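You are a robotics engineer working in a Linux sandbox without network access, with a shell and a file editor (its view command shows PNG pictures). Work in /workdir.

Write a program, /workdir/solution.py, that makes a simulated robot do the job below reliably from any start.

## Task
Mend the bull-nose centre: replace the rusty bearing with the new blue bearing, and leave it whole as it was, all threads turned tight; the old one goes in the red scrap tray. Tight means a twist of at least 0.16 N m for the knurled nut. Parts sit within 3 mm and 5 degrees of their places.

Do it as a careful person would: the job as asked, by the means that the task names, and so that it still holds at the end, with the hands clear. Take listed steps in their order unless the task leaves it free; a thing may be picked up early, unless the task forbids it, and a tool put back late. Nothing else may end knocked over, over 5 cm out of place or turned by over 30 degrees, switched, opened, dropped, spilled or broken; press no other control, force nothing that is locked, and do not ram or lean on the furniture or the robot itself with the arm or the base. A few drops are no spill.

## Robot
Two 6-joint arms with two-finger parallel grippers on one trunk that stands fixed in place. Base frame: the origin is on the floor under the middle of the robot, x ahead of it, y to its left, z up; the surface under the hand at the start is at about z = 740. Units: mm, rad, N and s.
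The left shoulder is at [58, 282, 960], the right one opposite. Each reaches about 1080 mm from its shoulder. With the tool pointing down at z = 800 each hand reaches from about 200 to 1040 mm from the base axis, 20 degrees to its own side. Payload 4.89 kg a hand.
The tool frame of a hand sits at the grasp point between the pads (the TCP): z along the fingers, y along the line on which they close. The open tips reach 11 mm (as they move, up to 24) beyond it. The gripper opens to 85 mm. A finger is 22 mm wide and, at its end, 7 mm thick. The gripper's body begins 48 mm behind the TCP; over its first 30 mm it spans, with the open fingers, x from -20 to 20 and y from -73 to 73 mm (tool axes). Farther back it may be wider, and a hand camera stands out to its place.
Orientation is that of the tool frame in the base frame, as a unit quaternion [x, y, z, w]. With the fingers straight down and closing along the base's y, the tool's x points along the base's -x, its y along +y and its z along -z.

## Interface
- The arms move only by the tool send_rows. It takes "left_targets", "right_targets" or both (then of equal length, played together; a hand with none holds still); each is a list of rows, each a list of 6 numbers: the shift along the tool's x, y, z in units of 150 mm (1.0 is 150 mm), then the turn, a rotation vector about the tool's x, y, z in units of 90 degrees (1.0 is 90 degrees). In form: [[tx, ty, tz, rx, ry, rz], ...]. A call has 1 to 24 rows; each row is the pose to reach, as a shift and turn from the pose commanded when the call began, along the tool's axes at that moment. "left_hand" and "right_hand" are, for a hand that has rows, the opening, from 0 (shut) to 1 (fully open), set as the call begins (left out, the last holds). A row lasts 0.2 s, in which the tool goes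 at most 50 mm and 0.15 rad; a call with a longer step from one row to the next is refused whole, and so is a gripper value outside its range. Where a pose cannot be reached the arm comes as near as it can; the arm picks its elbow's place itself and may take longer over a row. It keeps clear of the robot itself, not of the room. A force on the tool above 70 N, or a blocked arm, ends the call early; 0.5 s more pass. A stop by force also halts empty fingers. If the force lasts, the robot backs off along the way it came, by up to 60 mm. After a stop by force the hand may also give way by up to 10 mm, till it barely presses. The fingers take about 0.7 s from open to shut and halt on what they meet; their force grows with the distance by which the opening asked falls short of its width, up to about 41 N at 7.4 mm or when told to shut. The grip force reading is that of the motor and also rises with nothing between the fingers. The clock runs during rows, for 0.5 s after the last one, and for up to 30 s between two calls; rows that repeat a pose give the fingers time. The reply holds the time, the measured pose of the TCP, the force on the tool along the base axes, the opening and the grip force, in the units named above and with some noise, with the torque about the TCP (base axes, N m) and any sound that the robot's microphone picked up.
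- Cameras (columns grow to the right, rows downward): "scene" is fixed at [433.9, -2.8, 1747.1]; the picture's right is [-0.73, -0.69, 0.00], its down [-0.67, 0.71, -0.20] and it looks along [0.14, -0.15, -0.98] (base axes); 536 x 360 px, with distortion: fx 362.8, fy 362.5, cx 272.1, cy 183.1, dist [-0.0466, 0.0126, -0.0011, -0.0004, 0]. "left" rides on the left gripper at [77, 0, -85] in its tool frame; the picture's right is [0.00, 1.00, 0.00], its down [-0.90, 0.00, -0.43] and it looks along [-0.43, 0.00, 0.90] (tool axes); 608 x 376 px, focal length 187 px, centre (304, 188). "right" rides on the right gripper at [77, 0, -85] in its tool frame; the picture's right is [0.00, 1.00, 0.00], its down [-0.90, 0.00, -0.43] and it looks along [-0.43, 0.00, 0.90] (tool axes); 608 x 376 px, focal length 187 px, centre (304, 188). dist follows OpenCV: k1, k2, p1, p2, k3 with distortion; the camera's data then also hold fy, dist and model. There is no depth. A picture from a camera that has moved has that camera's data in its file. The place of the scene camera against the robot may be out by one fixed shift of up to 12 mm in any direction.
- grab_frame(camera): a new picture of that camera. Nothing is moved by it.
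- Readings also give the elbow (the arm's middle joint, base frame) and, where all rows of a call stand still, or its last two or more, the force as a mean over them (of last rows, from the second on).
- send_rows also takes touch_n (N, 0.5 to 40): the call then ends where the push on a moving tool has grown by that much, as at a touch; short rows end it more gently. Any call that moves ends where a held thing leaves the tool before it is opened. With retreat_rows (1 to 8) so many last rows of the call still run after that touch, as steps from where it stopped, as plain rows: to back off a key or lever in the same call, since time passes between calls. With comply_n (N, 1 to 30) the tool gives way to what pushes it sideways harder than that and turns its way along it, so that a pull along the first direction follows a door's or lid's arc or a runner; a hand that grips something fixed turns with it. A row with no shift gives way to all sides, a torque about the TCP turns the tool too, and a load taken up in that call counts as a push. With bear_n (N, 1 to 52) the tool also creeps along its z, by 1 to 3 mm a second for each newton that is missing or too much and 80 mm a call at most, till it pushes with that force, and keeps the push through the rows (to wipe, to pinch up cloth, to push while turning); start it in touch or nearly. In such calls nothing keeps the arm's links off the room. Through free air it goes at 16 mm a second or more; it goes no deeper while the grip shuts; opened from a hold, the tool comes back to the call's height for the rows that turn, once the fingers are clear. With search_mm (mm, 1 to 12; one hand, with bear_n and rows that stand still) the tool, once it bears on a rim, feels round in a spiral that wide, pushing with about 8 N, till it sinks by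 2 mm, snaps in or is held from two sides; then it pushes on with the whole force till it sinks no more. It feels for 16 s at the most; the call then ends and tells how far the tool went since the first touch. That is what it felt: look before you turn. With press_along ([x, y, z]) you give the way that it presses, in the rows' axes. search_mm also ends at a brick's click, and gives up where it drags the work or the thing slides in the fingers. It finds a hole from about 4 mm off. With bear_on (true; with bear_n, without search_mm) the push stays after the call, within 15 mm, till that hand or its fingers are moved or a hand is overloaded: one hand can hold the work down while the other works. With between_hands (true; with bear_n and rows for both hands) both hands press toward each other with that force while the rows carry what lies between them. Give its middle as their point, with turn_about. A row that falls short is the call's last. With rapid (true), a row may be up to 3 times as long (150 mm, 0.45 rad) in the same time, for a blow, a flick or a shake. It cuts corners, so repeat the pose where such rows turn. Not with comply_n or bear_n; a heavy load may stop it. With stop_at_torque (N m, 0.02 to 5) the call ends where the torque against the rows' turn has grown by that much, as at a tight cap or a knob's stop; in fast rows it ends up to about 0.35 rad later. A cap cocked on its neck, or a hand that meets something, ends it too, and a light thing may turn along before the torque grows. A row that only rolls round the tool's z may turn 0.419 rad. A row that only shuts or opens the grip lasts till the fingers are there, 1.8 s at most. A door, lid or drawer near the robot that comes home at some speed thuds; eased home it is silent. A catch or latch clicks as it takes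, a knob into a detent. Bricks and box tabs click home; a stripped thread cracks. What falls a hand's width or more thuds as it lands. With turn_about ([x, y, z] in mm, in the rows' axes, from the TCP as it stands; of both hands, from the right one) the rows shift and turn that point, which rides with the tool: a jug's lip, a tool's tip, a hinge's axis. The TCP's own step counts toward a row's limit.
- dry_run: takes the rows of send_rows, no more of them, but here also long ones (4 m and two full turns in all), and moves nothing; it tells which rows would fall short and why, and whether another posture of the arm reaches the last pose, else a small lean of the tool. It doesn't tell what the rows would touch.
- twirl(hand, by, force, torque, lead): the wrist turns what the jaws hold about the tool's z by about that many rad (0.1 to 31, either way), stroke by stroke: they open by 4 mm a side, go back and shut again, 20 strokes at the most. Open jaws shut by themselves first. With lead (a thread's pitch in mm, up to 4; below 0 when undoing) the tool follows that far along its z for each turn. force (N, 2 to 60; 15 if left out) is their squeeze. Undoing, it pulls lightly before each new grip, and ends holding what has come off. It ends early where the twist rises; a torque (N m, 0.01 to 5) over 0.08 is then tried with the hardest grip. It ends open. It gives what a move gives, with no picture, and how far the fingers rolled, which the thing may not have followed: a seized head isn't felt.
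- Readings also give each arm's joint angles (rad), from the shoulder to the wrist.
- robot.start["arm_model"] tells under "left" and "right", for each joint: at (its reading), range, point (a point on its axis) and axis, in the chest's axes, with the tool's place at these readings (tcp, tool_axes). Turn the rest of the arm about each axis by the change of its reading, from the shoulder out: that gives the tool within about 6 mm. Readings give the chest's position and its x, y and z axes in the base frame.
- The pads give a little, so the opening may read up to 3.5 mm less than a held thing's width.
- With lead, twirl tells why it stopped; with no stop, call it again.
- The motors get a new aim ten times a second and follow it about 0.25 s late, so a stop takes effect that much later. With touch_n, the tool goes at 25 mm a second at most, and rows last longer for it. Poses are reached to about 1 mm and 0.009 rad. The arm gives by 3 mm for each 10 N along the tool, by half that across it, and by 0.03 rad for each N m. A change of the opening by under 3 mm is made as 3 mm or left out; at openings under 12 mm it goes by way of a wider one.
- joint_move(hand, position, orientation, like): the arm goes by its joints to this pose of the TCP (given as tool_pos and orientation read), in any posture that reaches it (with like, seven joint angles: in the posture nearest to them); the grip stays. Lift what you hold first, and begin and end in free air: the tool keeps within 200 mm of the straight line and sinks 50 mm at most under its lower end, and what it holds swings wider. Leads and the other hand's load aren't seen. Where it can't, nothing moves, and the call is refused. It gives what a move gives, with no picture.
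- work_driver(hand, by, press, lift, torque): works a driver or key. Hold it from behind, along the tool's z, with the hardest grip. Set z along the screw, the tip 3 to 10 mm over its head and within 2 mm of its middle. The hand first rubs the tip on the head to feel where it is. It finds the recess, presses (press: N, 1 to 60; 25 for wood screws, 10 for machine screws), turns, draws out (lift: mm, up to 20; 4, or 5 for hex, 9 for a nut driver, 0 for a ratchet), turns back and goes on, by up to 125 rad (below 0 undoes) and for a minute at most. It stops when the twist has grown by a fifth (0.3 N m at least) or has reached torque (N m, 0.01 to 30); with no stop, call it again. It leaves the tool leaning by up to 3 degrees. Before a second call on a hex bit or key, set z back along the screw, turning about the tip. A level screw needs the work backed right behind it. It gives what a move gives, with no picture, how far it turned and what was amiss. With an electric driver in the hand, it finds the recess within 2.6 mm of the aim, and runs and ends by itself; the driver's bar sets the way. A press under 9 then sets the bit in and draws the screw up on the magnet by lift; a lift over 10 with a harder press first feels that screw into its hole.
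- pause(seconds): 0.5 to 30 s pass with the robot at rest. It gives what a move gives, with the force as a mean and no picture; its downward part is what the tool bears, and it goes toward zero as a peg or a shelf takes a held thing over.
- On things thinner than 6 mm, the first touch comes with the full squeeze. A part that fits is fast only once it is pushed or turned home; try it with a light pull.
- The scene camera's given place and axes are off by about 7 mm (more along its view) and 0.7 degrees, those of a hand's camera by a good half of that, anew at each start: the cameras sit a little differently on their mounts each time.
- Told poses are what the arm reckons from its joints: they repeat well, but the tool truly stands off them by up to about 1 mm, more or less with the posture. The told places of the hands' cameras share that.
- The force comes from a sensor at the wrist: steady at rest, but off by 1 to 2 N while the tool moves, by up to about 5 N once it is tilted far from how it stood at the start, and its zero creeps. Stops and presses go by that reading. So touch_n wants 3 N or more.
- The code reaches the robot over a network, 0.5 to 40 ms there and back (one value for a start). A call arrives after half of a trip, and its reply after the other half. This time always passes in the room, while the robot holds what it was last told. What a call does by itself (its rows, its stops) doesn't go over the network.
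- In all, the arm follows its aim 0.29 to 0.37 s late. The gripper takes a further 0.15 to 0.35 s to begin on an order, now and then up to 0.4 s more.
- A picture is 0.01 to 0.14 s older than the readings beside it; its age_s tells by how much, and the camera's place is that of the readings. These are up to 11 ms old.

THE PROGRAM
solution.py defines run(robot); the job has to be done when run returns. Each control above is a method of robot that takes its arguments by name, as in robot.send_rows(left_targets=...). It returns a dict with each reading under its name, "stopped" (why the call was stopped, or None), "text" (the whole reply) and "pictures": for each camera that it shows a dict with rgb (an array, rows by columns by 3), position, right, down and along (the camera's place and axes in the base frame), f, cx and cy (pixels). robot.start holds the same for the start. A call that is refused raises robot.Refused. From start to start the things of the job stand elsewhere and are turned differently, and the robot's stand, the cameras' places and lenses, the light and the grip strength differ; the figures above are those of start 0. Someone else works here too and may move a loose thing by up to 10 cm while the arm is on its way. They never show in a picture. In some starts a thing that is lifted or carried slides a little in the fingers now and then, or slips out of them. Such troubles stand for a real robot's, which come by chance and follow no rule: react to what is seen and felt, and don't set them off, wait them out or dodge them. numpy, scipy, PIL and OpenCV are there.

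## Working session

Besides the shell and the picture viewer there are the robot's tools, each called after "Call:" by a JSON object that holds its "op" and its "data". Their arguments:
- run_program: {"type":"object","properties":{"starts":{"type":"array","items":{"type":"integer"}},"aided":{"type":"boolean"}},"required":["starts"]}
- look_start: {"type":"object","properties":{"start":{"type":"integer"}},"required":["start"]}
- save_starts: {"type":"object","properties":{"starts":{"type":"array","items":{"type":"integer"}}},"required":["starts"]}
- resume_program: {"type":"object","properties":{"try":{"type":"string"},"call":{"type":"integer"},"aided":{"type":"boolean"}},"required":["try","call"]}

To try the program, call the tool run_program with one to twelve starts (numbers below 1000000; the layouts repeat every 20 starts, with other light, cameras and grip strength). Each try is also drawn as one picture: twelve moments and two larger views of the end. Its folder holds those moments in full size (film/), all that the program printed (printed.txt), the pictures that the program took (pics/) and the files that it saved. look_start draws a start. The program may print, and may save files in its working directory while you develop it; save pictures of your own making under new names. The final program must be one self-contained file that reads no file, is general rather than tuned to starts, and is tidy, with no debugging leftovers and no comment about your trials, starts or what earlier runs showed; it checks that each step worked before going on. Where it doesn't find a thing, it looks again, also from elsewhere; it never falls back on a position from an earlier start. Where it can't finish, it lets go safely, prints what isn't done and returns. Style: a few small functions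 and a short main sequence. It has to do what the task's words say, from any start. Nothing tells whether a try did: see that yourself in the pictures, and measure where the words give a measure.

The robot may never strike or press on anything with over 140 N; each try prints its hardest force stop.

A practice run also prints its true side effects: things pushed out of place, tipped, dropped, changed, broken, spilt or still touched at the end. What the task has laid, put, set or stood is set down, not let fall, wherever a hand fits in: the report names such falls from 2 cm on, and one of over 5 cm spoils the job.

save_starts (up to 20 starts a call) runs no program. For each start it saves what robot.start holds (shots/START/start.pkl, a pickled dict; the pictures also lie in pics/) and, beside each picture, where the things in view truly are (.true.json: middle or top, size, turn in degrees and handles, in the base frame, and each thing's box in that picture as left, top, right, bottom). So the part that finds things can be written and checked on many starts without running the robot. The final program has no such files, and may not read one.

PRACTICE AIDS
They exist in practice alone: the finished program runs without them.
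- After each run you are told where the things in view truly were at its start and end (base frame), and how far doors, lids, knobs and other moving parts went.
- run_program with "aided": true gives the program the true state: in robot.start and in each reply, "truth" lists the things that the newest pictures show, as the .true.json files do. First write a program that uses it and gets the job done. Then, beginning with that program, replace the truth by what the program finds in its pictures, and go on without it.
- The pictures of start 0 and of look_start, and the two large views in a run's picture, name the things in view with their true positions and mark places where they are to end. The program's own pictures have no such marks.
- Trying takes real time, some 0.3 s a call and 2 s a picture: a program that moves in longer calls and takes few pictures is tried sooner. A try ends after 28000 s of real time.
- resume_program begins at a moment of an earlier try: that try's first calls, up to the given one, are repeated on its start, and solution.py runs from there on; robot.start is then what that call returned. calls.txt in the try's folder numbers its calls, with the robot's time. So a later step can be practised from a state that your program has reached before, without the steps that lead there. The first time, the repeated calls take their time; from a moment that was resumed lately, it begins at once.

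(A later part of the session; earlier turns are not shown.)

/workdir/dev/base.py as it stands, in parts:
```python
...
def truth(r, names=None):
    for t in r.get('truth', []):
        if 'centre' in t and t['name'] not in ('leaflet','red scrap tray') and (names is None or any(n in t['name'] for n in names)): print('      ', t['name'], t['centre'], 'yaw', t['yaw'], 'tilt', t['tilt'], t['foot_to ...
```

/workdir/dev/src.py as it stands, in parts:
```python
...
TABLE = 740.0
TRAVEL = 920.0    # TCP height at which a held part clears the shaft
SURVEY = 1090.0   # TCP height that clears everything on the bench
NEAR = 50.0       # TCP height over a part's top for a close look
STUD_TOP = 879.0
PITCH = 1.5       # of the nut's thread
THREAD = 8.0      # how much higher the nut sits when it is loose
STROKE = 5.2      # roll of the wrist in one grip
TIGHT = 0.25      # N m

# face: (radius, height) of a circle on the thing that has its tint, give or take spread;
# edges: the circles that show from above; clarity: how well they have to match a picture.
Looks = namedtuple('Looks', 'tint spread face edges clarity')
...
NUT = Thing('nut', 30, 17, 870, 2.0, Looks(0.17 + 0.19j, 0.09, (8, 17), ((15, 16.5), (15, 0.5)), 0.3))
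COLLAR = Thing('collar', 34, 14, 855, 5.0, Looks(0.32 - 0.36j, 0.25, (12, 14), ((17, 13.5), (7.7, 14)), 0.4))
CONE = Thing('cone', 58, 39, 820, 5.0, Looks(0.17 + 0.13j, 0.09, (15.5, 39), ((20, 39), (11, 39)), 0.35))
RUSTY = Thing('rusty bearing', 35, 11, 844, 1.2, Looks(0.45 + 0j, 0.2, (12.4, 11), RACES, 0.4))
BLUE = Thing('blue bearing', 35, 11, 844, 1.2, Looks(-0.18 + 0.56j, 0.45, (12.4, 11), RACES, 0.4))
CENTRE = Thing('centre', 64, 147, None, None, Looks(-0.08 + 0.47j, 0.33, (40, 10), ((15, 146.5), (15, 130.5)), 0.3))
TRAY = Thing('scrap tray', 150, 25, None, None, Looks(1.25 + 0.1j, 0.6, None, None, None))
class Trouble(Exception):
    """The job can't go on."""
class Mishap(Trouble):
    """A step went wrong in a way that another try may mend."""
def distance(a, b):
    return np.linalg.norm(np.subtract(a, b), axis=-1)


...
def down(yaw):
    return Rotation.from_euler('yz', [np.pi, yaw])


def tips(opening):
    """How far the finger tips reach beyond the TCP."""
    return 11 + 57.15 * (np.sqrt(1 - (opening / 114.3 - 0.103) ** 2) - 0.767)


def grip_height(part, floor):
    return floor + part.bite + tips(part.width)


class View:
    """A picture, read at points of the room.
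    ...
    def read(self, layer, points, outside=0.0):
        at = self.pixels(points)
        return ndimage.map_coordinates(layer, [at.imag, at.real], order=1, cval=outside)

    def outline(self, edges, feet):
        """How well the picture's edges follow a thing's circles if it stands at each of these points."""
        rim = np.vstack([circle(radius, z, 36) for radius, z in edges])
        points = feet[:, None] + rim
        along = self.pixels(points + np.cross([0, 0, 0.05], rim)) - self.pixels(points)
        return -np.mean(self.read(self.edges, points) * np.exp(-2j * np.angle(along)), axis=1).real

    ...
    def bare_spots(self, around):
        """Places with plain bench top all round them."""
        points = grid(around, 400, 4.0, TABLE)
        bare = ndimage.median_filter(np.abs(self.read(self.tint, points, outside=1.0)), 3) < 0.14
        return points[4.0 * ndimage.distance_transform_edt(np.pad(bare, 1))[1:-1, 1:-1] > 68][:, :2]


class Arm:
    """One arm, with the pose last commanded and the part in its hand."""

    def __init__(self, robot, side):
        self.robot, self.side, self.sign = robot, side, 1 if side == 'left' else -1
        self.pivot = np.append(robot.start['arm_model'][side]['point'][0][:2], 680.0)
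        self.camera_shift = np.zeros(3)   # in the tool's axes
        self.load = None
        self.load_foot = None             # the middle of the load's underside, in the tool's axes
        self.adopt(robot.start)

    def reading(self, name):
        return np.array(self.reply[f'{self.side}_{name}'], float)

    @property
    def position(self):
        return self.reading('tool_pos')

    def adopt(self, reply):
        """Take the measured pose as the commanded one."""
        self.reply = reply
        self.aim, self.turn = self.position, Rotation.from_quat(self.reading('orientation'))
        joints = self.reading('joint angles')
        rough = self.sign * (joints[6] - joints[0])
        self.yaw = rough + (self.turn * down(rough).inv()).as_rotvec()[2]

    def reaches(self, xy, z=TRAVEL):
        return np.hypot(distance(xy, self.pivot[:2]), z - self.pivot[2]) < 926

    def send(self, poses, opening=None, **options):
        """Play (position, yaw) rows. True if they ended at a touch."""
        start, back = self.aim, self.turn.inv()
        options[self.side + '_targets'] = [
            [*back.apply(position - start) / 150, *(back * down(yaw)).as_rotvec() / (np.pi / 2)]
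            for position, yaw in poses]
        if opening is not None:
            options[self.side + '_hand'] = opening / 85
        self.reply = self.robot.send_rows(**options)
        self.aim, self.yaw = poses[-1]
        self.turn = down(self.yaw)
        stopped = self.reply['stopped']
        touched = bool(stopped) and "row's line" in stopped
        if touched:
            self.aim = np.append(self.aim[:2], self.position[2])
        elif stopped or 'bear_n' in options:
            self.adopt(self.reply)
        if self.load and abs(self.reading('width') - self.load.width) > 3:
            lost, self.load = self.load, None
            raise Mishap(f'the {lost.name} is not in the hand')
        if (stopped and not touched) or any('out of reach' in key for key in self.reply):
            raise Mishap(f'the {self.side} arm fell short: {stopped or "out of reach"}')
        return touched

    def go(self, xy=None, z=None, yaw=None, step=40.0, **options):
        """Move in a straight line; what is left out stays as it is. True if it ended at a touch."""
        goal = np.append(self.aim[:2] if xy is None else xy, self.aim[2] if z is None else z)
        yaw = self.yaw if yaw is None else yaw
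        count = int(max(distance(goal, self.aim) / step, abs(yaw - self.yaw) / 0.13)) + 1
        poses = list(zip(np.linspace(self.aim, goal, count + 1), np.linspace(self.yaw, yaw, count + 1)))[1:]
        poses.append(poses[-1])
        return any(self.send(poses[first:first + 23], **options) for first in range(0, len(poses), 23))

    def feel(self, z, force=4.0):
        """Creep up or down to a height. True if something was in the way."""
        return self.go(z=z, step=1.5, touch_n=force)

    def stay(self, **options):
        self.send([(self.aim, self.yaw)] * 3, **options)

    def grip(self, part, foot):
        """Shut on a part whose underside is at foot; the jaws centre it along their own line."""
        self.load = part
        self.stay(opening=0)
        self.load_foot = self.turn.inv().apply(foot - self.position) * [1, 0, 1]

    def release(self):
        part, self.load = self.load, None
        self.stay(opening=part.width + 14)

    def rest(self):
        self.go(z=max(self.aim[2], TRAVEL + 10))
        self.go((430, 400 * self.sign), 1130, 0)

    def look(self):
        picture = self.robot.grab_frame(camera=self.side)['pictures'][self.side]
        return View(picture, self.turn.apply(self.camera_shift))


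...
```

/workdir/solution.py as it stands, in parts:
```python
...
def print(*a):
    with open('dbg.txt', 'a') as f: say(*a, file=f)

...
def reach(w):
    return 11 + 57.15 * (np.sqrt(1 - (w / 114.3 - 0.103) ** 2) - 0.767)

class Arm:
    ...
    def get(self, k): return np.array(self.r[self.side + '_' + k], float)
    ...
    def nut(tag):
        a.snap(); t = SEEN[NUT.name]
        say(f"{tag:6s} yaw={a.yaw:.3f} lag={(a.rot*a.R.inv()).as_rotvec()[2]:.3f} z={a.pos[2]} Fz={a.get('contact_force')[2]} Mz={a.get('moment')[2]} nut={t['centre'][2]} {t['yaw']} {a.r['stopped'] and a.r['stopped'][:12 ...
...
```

```bash
cd /workdir/dev; grep -h "row's line" -r ../runs/00*/printed.txt | head -2 | cut -c1-700; python - <<'E'
s=open('src.py').read()
s=s[:s.index('class Arm:')]
s=s.replace("TIGHT = 0.25      # N m\n","""TIGHT = 0.25      # N m
# The hand seen from above, as (middle, half size) in the tool's x and y: fingers, camera, back.
HAND = (((0, 0), (20, 68)), ((48, 0), (50, 17)), ((-40, 0), (16, 20)))
""").replace("STUD_TOP = 879.0\n","")
s+='''class Arm:
    """One arm, with the pose last commanded and the part in its hand."""

    def __init__(self, robot, side):
        self.robot, self.side, self.sign = robot, side, 1 if side == 'left' else -1
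        self.pivot = robot.start['arm_model'][side]['point'][0][:2]
        self.camera_shift = np.zeros(3)   # in the tool's axes
        self.load = None
        self.load_foot = None             # the middle of the load's underside, in the tool's axes
        self.adopt(robot.start)

    def reading(self, name):
        return np.array(self.reply[f'{self.side}_{name}'], float)

    @property
    def position(self):
        return self.reading('tool_pos')

    @property
    def z(self):
        return self.position[2]

    def adopt(self, reply):
        """Take the measured pose as the commanded one."""
        self.reply = reply
        self.xy, self.turn = self.position[:2], Rotation.from_quat(self.reading('orientation'))
        joints = self.reading('joint angles')
        rough = self.sign * (joints[6] - joints[0])
        self.yaw = rough + (self.turn * down(rough).inv()).as_rotvec()[2]

    def reaches(self, xy, z=TRAVEL):
        """With the tool down, the TCP stays within a ball about a point on the first joint's axis."""
        return np.hypot(distance(xy, self.pivot), z - 680) < 926

    def send(self, poses, opening=None, **options):
        """Play rows of (x, y, z, yaw). True if they ended at a touch."""
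        start, back = np.append(self.xy, self.z), self.turn.inv()
        options[self.side + '_targets'] = [
            [*back.apply(pose[:3] - start) / 150, *(back * down(pose[3])).as_rotvec() / (np.pi / 2)] for pose in poses]
        if opening is not None:
            options[self.side + '_hand'] = min(opening / 85, 1.0)
        self.reply = self.robot.send_rows(**options)
        self.xy, self.yaw, self.turn = poses[-1][:2], poses[-1][3], down(poses[-1][3])
        stopped = self.reply['stopped'] or ''
        touched = "row's line" in stopped
        fell_short = (stopped and not touched) or any('out of reach' in key for key in self.reply)
        if fell_short:
            self.adopt(self.reply)
        if self.load and self.reading('width') < 8:
            lost, self.load = self.load, None
            raise Mishap(f'the {lost.name} slipped out of the hand')
        if fell_short:
            raise Mishap(f'the {self.side} arm fell short: {stopped or "out of reach"}')
        return touched

    def go(self, xy=None, z=None, yaw=None, step=40.0, **options):
        """Move in a straight line; what is left out stays as it is. True if it ended at a touch."""
        start = np.array([*self.xy, self.z, self.yaw])
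        goal = np.array([*(self.xy if xy is None else xy), self.z if z is None else z,
                         self.yaw if yaw is None else yaw])
        count = int(max(distance(goal[:3], start[:3]) / step, abs(goal[3] - start[3]) / 0.13)) + 1
        poses = [*np.linspace(start, goal, count + 1)[1:], goal]
        return any(self.send(poses[first:first + 23], **options) for first in range(0, len(poses), 23))

    def feel(self, z, force=4.0):
        """Creep up or down to a height. True if something was in the way."""
        return self.go(z=z, step=1.5, touch_n=force)

    def set_opening(self, opening):
        self.send([np.array([*self.xy, self.z, self.yaw])] * 3, opening)

    def grip(self, part, foot):
        """Shut on a part whose underside is at foot; the jaws centre it along their own line."""
        self.set_opening(0)
        if abs(self.reading('width') - part.width) > 3:
            self.set_opening(part.width + 20)
            raise Mishap(f'the fingers missed the {part.name}')
        self.load = part
        self.load_foot = self.turn.inv().apply(foot - self.position) * [1, 0, 1]

    def release(self):
        self.load = None
        self.set_opening(self.reading('width') + 14)

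    def rest(self):
        self.go(z=max(self.z, TRAVEL + 10))
        self.go((430, 400 * self.sign), REST, 0)

    def look(self):
        picture = self.robot.grab_frame(camera=self.side)['pictures'][self.side]
        return View(picture, self.turn.apply(self.camera_shift))


class Job:
    """The steps of the repair, with the places where things were last seen."""

    def __init__(self, robot):
        self.robot = robot
        self.arms = [Arm(robot, 'right'), Arm(robot, 'left')]
        self.fitter = self.arms[0]   # the arm that works on the shaft
        self.places = {}

    @property
    def axis(self):
        return self.places[CENTRE]

    def on_shaft(self, thing):
        return distance(self.places[thing], self.axis) < 40

    def clear_way_for(self, arm):
        for other in self.arms:
            if other is not arm and other.z < REST - 10:
                other.rest()

    def arm_for(self, thing, preferred):
        for arm in (preferred, *self.arms):
            if arm.reaches(self.places[thing]):
                return arm
        raise Trouble(f'the {thing.name} is out of reach')

    # Looking

    def search(self, *things):
        """Look down from one place after another until two views agree on where each unplaced thing is."""
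        sightings = {thing: [] for thing in things if thing not in self.places}
        arm = self.fitter
        for x, y in STATIONS:
            if not sightings:
                return
            self.clear_way_for(arm)
            arm.go((x, y * arm.sign), SURVEY, 0, opening=85)
            view = arm.look()
            for thing in list(sightings):
                xy = view.find(thing, (680, 0), 420)
                if xy is not None and any(distance(xy, other) < 20 for other in sightings[thing]):
                    self.places[thing] = xy
                    del sightings[thing]
                elif xy is not None:
                    sightings[thing].append(xy)
        if sightings:
            raise Trouble('cannot find the ' + ' or the '.join(thing.name for thing in sightings))

    def survey(self):
        """Find the work, and choose the arm that reaches most of it."""
        self.arms[1].rest()
        self.search(CENTRE, BLUE, TRAY)
        self.fitter = max(self.arms, key=lambda arm: [
            arm.reaches(self.places[thing], TRAVEL + 45) for thing in (CENTRE, BLUE, TRAY)] + [
            -distance(self.axis, arm.pivot)])
        self.clear_way_for(self.fitter)

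    def see_nut(self, xy, yaw):
        """A close look at the nut on the shaft."""
        for height in (NEAR, 2 * NEAR):
            self.fitter.go(xy, NUT.seat + NUT.height + height, yaw, opening=NUT.width + 16)
            seen = self.fitter.look().find(NUT, xy, 24, NUT.seat)
            if seen is not None:
                return seen
        raise Trouble('cannot see the nut on the centre')

    def gauge(self):
        """Find the shaft's axis by gripping the nut crosswise, and true the camera on it."""
        arm = self.fitter
        arm.go(self.axis, TRAVEL + 25, 0)
        axis = (self.see_nut(self.axis, -np.pi / 2) + self.see_nut(self.axis, np.pi / 2)) / 2
        for index, yaw in enumerate((np.pi / 2, 0)):
            arm.go(axis, yaw=yaw)
            if arm.go(z=grip_height(NUT, NUT.seat), step=4, touch_n=8):
                raise Trouble('the fingers do not fit round the nut')
            arm.grip(NUT, np.append(axis, NUT.seat))
            axis[index] = arm.position[index]
            arm.release()
        arm.camera_shift = down(0).inv().apply(np.append(axis - self.see_nut(axis, 0), 0))
        self.places.update({thing: axis for thing in (CENTRE, NUT, COLLAR, CONE, RUSTY)})

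    def hover(self, arm, thing):
        """Come over a thing on the bench, following it if it has been moved."""
        for _ in range(3):
            xy = self.places.pop(thing)
            arm.go(xy, TRAVEL, 0)
            seen = arm.look().find(thing, xy, 130)
            if seen is None:
                break
            self.places[thing] = seen
            if not arm.reaches(seen):
                break
            if distance(seen, xy) < 20:
                return
        raise Mishap(f'the {thing.name} is not where it was')

    # Work on the shaft

    def stack_top(self, part):
        """Feel, with a finger each side of the shaft, for the stack's top, down to just under this part's."""
        arm = self.fitter
        arm.go(z=TRAVEL + 25)
        arm.go(self.axis, yaw=0, opening=20)
        arm.feel(part.seat + part.height - 6 + tips(20))
        top = arm.z - tips(20)
        arm.go(z=arm.z + 8)
        return top

    def turn_nut(self, by, **options):
        """One stroke with the nut in the hand, then a light pull. True if the thread holds the nut."""
        arm = self.fitter
        arm.go(z=arm.z + PITCH * by / (2 * np.pi), yaw=arm.yaw + by, **options)
        return arm.feel(arm.z + 6)

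    def take_off(self, part, top):
        """Lift a part off the shaft; the nut is unscrewed first."""
        arm = self.fitter
        arm.set_opening(part.width + 16)
        arm.go(z=grip_height(part, top - part.height), step=15)
        for _ in range(12):
            if part is NUT:
                arm.go(yaw=-arm.sign * arm.reading('joint angles')[0] - STROKE / 2)
            arm.grip(part, np.append(self.axis, arm.z - grip_height(part, 0)))
            if part is not NUT or not self.turn_nut(STROKE):
                return arm.go(z=max(TRAVEL, arm.z), step=8)
            arm.release()
        raise Trouble('the nut does not come off')

    def screw_down(self):
        """Start the nut on its thread and turn it tight."""
        arm = self.fitter
        if not self.turn_nut(-2.0, bear_n=6):
            raise Mishap('the nut does not take its thread')
        arm.release()
        arm.go(self.axis, grip_height(NUT, NUT.seat + THREAD - 1))
        for _ in range(5):
            arm.adopt(self.robot.twirl(hand=arm.side, by=25.0, force=30, lead=PITCH, torque=TIGHT))
            if 'torque asked for' in (arm.reply['stopped'] or ''):
                return
        raise Mishap('the nut does not come tight')

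    def fit(self, arm):
        """Lower the load over the shaft, and feel that it sits at its height."""
        part = arm.load
        hold = down(0).apply(arm.load_foot)
        seat = part.seat + (THREAD if part is NUT else 0) - hold[2]
        aim = self.axis - hold[:2]
        arm.go(aim, TRAVEL, 0)
        self.places[part] = self.axis
        arm.go(arm.xy + aim - arm.position[:2])
        for _ in range(5):
            arm.feel(seat - 4, 5.0)
            if arm.z < seat + 1.5:
                break
            arm.go(arm.position[:2], arm.z + 1)
        if arm.z > seat + 13:
            raise Mishap(f'the {part.name} does not go over the shaft')
        if part is NUT:
            self.screw_down()
        else:
            arm.release()
        if abs(self.stack_top(part) - part.seat - part.height) > 1.5:
            raise Mishap(f'the {part.name} is not down on its seat')
        arm.go(z=TRAVEL)

    # Work on the bench

    def grip_yaw(self, part):
        """The least turn of the hand that keeps it clear of the centre, and the fingers of other neighbours."""
        def gap(thing, yaw, boxes):
            at = down(yaw).inv().apply(np.append(self.places[thing] - self.places[part], 0))[:2]
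            return min(np.hypot(*np.maximum(np.abs(at - middle) - half, 0)) for middle, half in boxes) - thing.width / 2

        def merit(yaw):
            fingers = [((0, 0), (14, part.width / 2 + 30))]
            gaps = [gap(thing, yaw, fingers) for thing in self.places if thing is not part and not self.on_shaft(thing)]
            return 3 * min(gap(CENTRE, yaw, HAND), 15) + min(gaps + [10]) - abs(yaw)

        return max(np.radians(np.arange(-130, 131, 10)), key=merit)

    def pick_up(self, arm, part):
        self.hover(arm, part)
        arm.go(self.places[part], yaw=self.grip_yaw(part), opening=part.width + 20)
        arm.go(z=TABLE + part.height + NEAR)
        seen = arm.look().find(part, self.places[part], 12)
        if seen is None:
            raise Mishap(f'the {part.name} is no longer there')
        arm.go(seen)
        if arm.go(z=grip_height(part, TABLE), step=4, touch_n=6):
            raise Mishap(f'the fingers do not fit round the {part.name}')
        arm.grip(part, np.append(seen, TABLE))
        arm.go(z=TRAVEL, step=25)

    def set_down(self, arm, xy):
        """Stand the load at a place, and see that it is there."""
        part = arm.load
        self.places[part] = xy
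        arm.go(xy, TRAVEL, 0)
        arm.go(z=grip_height(part, TABLE) + 20)
        arm.feel(grip_height(part, TABLE) - 5, 3.5)
        arm.release()
        arm.go(z=TABLE + part.height + NEAR)
        seen = arm.look().find(part, xy, 12)
        arm.go(z=TRAVEL)
        if seen is None:
            raise Mishap(f'the {part.name} does not stand where it was put')

    def park(self, arm):
        """Put the load on bare bench that both arms reach."""
        for _ in range(4):
            spots = arm.look().bare_spots(self.axis)
            good = (distance(spots, self.axis) > 135) & (spots[:, 0] < self.axis[0])
            for other in self.arms:
                good &= other.reaches(spots, TRAVEL + 45)
            if good.any():
                return self.set_down(arm, min(spots[good], key=lambda spot: distance(spot, self.axis)))
            arm.go((arm.xy + (480, 0)) / 2, TRAVEL + 20, 0)
        raise Trouble(f'there is no room for the {arm.load.name}')

    def scrap(self, arm):
        """Put the load in the middle of the tray."""
        self.hover(arm, TRAY)
        self.set_down(arm, self.places[TRAY])

    # Whole moves

    def free_hands(self):
        """Bring low hands up, and park what they still hold; what will not lift is left where it is."""
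        for arm in self.arms:
            if arm.z < TRAVEL - 2:
                if arm.load and arm.go(z=TRAVEL, step=3, touch_n=12):
                    arm.release()
                arm.go(z=TRAVEL)
            if arm.load:
                self.park(arm)

    def fetch(self, arm, part):
        self.clear_way_for(arm)
        if self.on_shaft(part):
            top = self.stack_top(part)
            if top > part.seat + part.height - 2:
                return self.take_off(part, top)
            arm.go(z=TRAVEL)
        self.pick_up(arm, part)

    def move(self, part, put):
        """Fetch a part and put it away; where one arm cannot do both, it is handed over by way of the bench."""
        goal = TRAY if put == self.scrap else CENTRE
        for _ in range(8):
            try:
                self.free_hands()
                self.search(part, goal)
                putter = self.arm_for(goal, self.fitter)
                taker = self.fitter if self.on_shaft(part) else self.arm_for(part, putter)
                self.fetch(taker, part)
                if taker is putter:
                    return put(putter)
            except Mishap as mishap:
                print(f'Trying again: {mishap}.')
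        raise Trouble(f'the {part.name} could not be moved')

    def withdraw(self):
        try:
            self.free_hands()
            for arm in self.arms:
                arm.rest()
        except (Trouble, self.robot.Refused) as trouble:
            print(f'The hands are not clear: {trouble}.')


def run(robot):
    job = Job(robot)
    steps = [(NUT, job.park), (COLLAR, job.park), (CONE, job.park), (RUSTY, job.scrap),
             (BLUE, job.fit), (CONE, job.fit), (COLLAR, job.fit), (NUT, job.fit)]
    try:
        job.survey()
        job.gauge()
        while steps:
            job.move(*steps[0])
            steps.pop(0)
        print('Done: the blue bearing is in, the nut is tight and the rusty bearing is in the tray.')
    except (Trouble, robot.Refused) as trouble:
        print(f'Stopped: {trouble}. Not done:', ', '.join(f'{put.__name__} the {part.name}' for part, put in steps))
    job.withdraw()
'''
s=s.replace("NEAR = 50.0 ","REST = 1130.0     # TCP height of an idle arm\nNEAR = 50.0 ")
s=s.replace("# The hand seen","""# Where to look from in a search; y counts toward the arm's own side.
STATIONS = ((640, 200), (640, -80), (740, 90), (520, 60), (480, -160), (720, 280), (520, 330), (720, -20))
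# The hand seen""")
open('src.py','w').write(s)
E
cat > wrap.py <<'E'


# ---- development wrapper ----
import pickle as _pickle, sys as _sys, time as _time
_run = run
def _dbg(*a):
    with open('dbg.txt', 'a') as f: print(*a, file=f)
class _Proxy:
    def __init__(s, robot):
        s.r, s.start, s.Refused, s.log, s.n, s.last, s.truth = robot, robot.start, robot.Refused, [], 0, robot.start, {}
    def where(s):
        f, names = _sys._getframe(2), []
        while f and f.f_code.co_name != 'run':
            if f.f_code.co_name not in ('send', 'go', '<genexpr>', 'move', '_find'): names.append(f.f_code.co_name)
            f = f.f_back
        return '/'.join(names[::-1])
    def note(s, tag, r, side, extra=''):
        s.n += 1; s.last = r
        odd = [l[:260] for l in r['text'].split('\n') if not l.startswith(('time', 'left', 'right', 'chest')) and 'as much as was asked' not in l]
        _dbg(f"{s.n:3d} t={r['time']:.0f} {side[0]} {tag} {r[side+'_tool_pos']} F={r[side+'_contact_force']} w={r[side+'_width']}", 'TOUCH' if 'as much as was asked' in r['text'] else '', extra, odd or '')
    def send_rows(s, **k):
        r = s.r.send_rows(**k); s.note(s.where(), r, 'left' if 'left_targets' in k else 'right'); return r
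    def twirl(s, **k):
        r = s.r.twirl(**k); s.note(s.where(), r, k['hand']); return r
    def __getattr__(s, name):
        def call(**k):
            r = getattr(s.r, name)(**k); s.n += 1; _dbg(s.n, name, r['text'][:300].replace('\n', ' | ')); return r
        return call
    def grab_frame(s, camera):
        r = s.r.grab_frame(camera=camera); s.n += 1
        s.log.append(dict(n=s.n, tag=s.where(), pic=r['pictures'][camera], truth=r.get('truth'), pos=s.last.get(camera + '_tool_pos'), quat=s.last.get(camera + '_orientation')))
        for t in r.get('truth') or []:
            if 'centre' in t:
                old = s.truth.get(t['name'])
                if old is None or distance(old['centre'], t['centre']) > 2 or abs(old['tilt'] - t['tilt']) > 2: _dbg('      TRUTH', t['name'], t['centre'], 'tilt', t['tilt'])
                s.truth[t['name']] = t
        return r
def run(robot):
    p = _Proxy(robot)
    find = View.find
    def _find(v, thing, around, span, floor=TABLE):
        xy = find(v, thing, around, span, floor)
        sc = '' if xy is None or not thing.looks.edges else '%.2f' % v.outline(thing.looks.edges, np.array([[*xy, floor]]))[0]
        _dbg(f'      FIND {p.n} {thing.name} span {span}:', None if xy is None else xy.round(1), sc)
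        return xy
    View.find = _find
    init = Trouble.__init__
    Trouble.__init__ = lambda e, m: (_dbg('!!!', type(e).__name__, m), init(e, m))[1]
    try: _run(p)
    finally:
        View.find = find
        _pickle.dump(p.log, open('log.pkl', 'wb'))
E
cat > build.sh <<'E'
cd /workdir; cat dev/src.py dev/wrap.py > solution.py; python -c "import solution"
E
sh build.sh
```

```text
[touch] t=212.9 pos=[539.9 -49.8 767.2] F=[0.5 0.  0.6] M=[ 0.03  0.05 -0.02] w=29.6 gf=40.6 stop=stopped in row 6 (right hand): the force on the tool changed by as much as was asked; the commanded pose now lies on the row's line, as far along as the tool got
     ["stopped in row 6 (right hand): the force on the tool changed by as much as was asked; the commanded pose now lies on the row's line, as far along as the tool got"]
```

Call:
{"op": "run_program", "data": {"starts": [23], "aided": true}}

```text
start 23: the program ran to its end; ended at 671 s after 239 calls; force stops 0; side effects: none; picture: runs/018_start23/film.png
truly, at the start (base frame, mm): blue bearing middle [609.0, -70.0, 745.0], turned 6.0 degrees; centre cone middle [690.0, 0.0, 839.0], turned -90.0 degrees; brass clamp collar middle [690.0, 0.0, 862.0], turned -90.0 degrees; knurled nut middle [690.0, 0.0, 878.0], turned -90.0 degrees; centre scrap top [561.0, -267.0, 744.0], turned -126.0 degrees; red scrap tray middle [561.0, -267.0, 752.0], turned -126.0 degrees
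truly, at the end (base frame, mm): centre cone middle [690.0, 0.0, 839.0], turned -90.0 degrees; brass clamp collar middle [690.0, 0.0, 862.0], turned -73.0 degrees; knurled nut middle [690.0, 0.0, 879.0], turned 20.0 degrees; rusty bearing middle [564.0, -268.0, 749.0], turned -90.0 degrees; centre scrap top [561.0, -267.0, 744.0], turned -126.0 degrees; red scrap tray middle [561.0, -267.0, 752.0], turned -126.0 degrees
Trying again: the collar is no longer there.
Done: the blue bearing is in, the nut is tight and the rusty bearing is in the tray.
```

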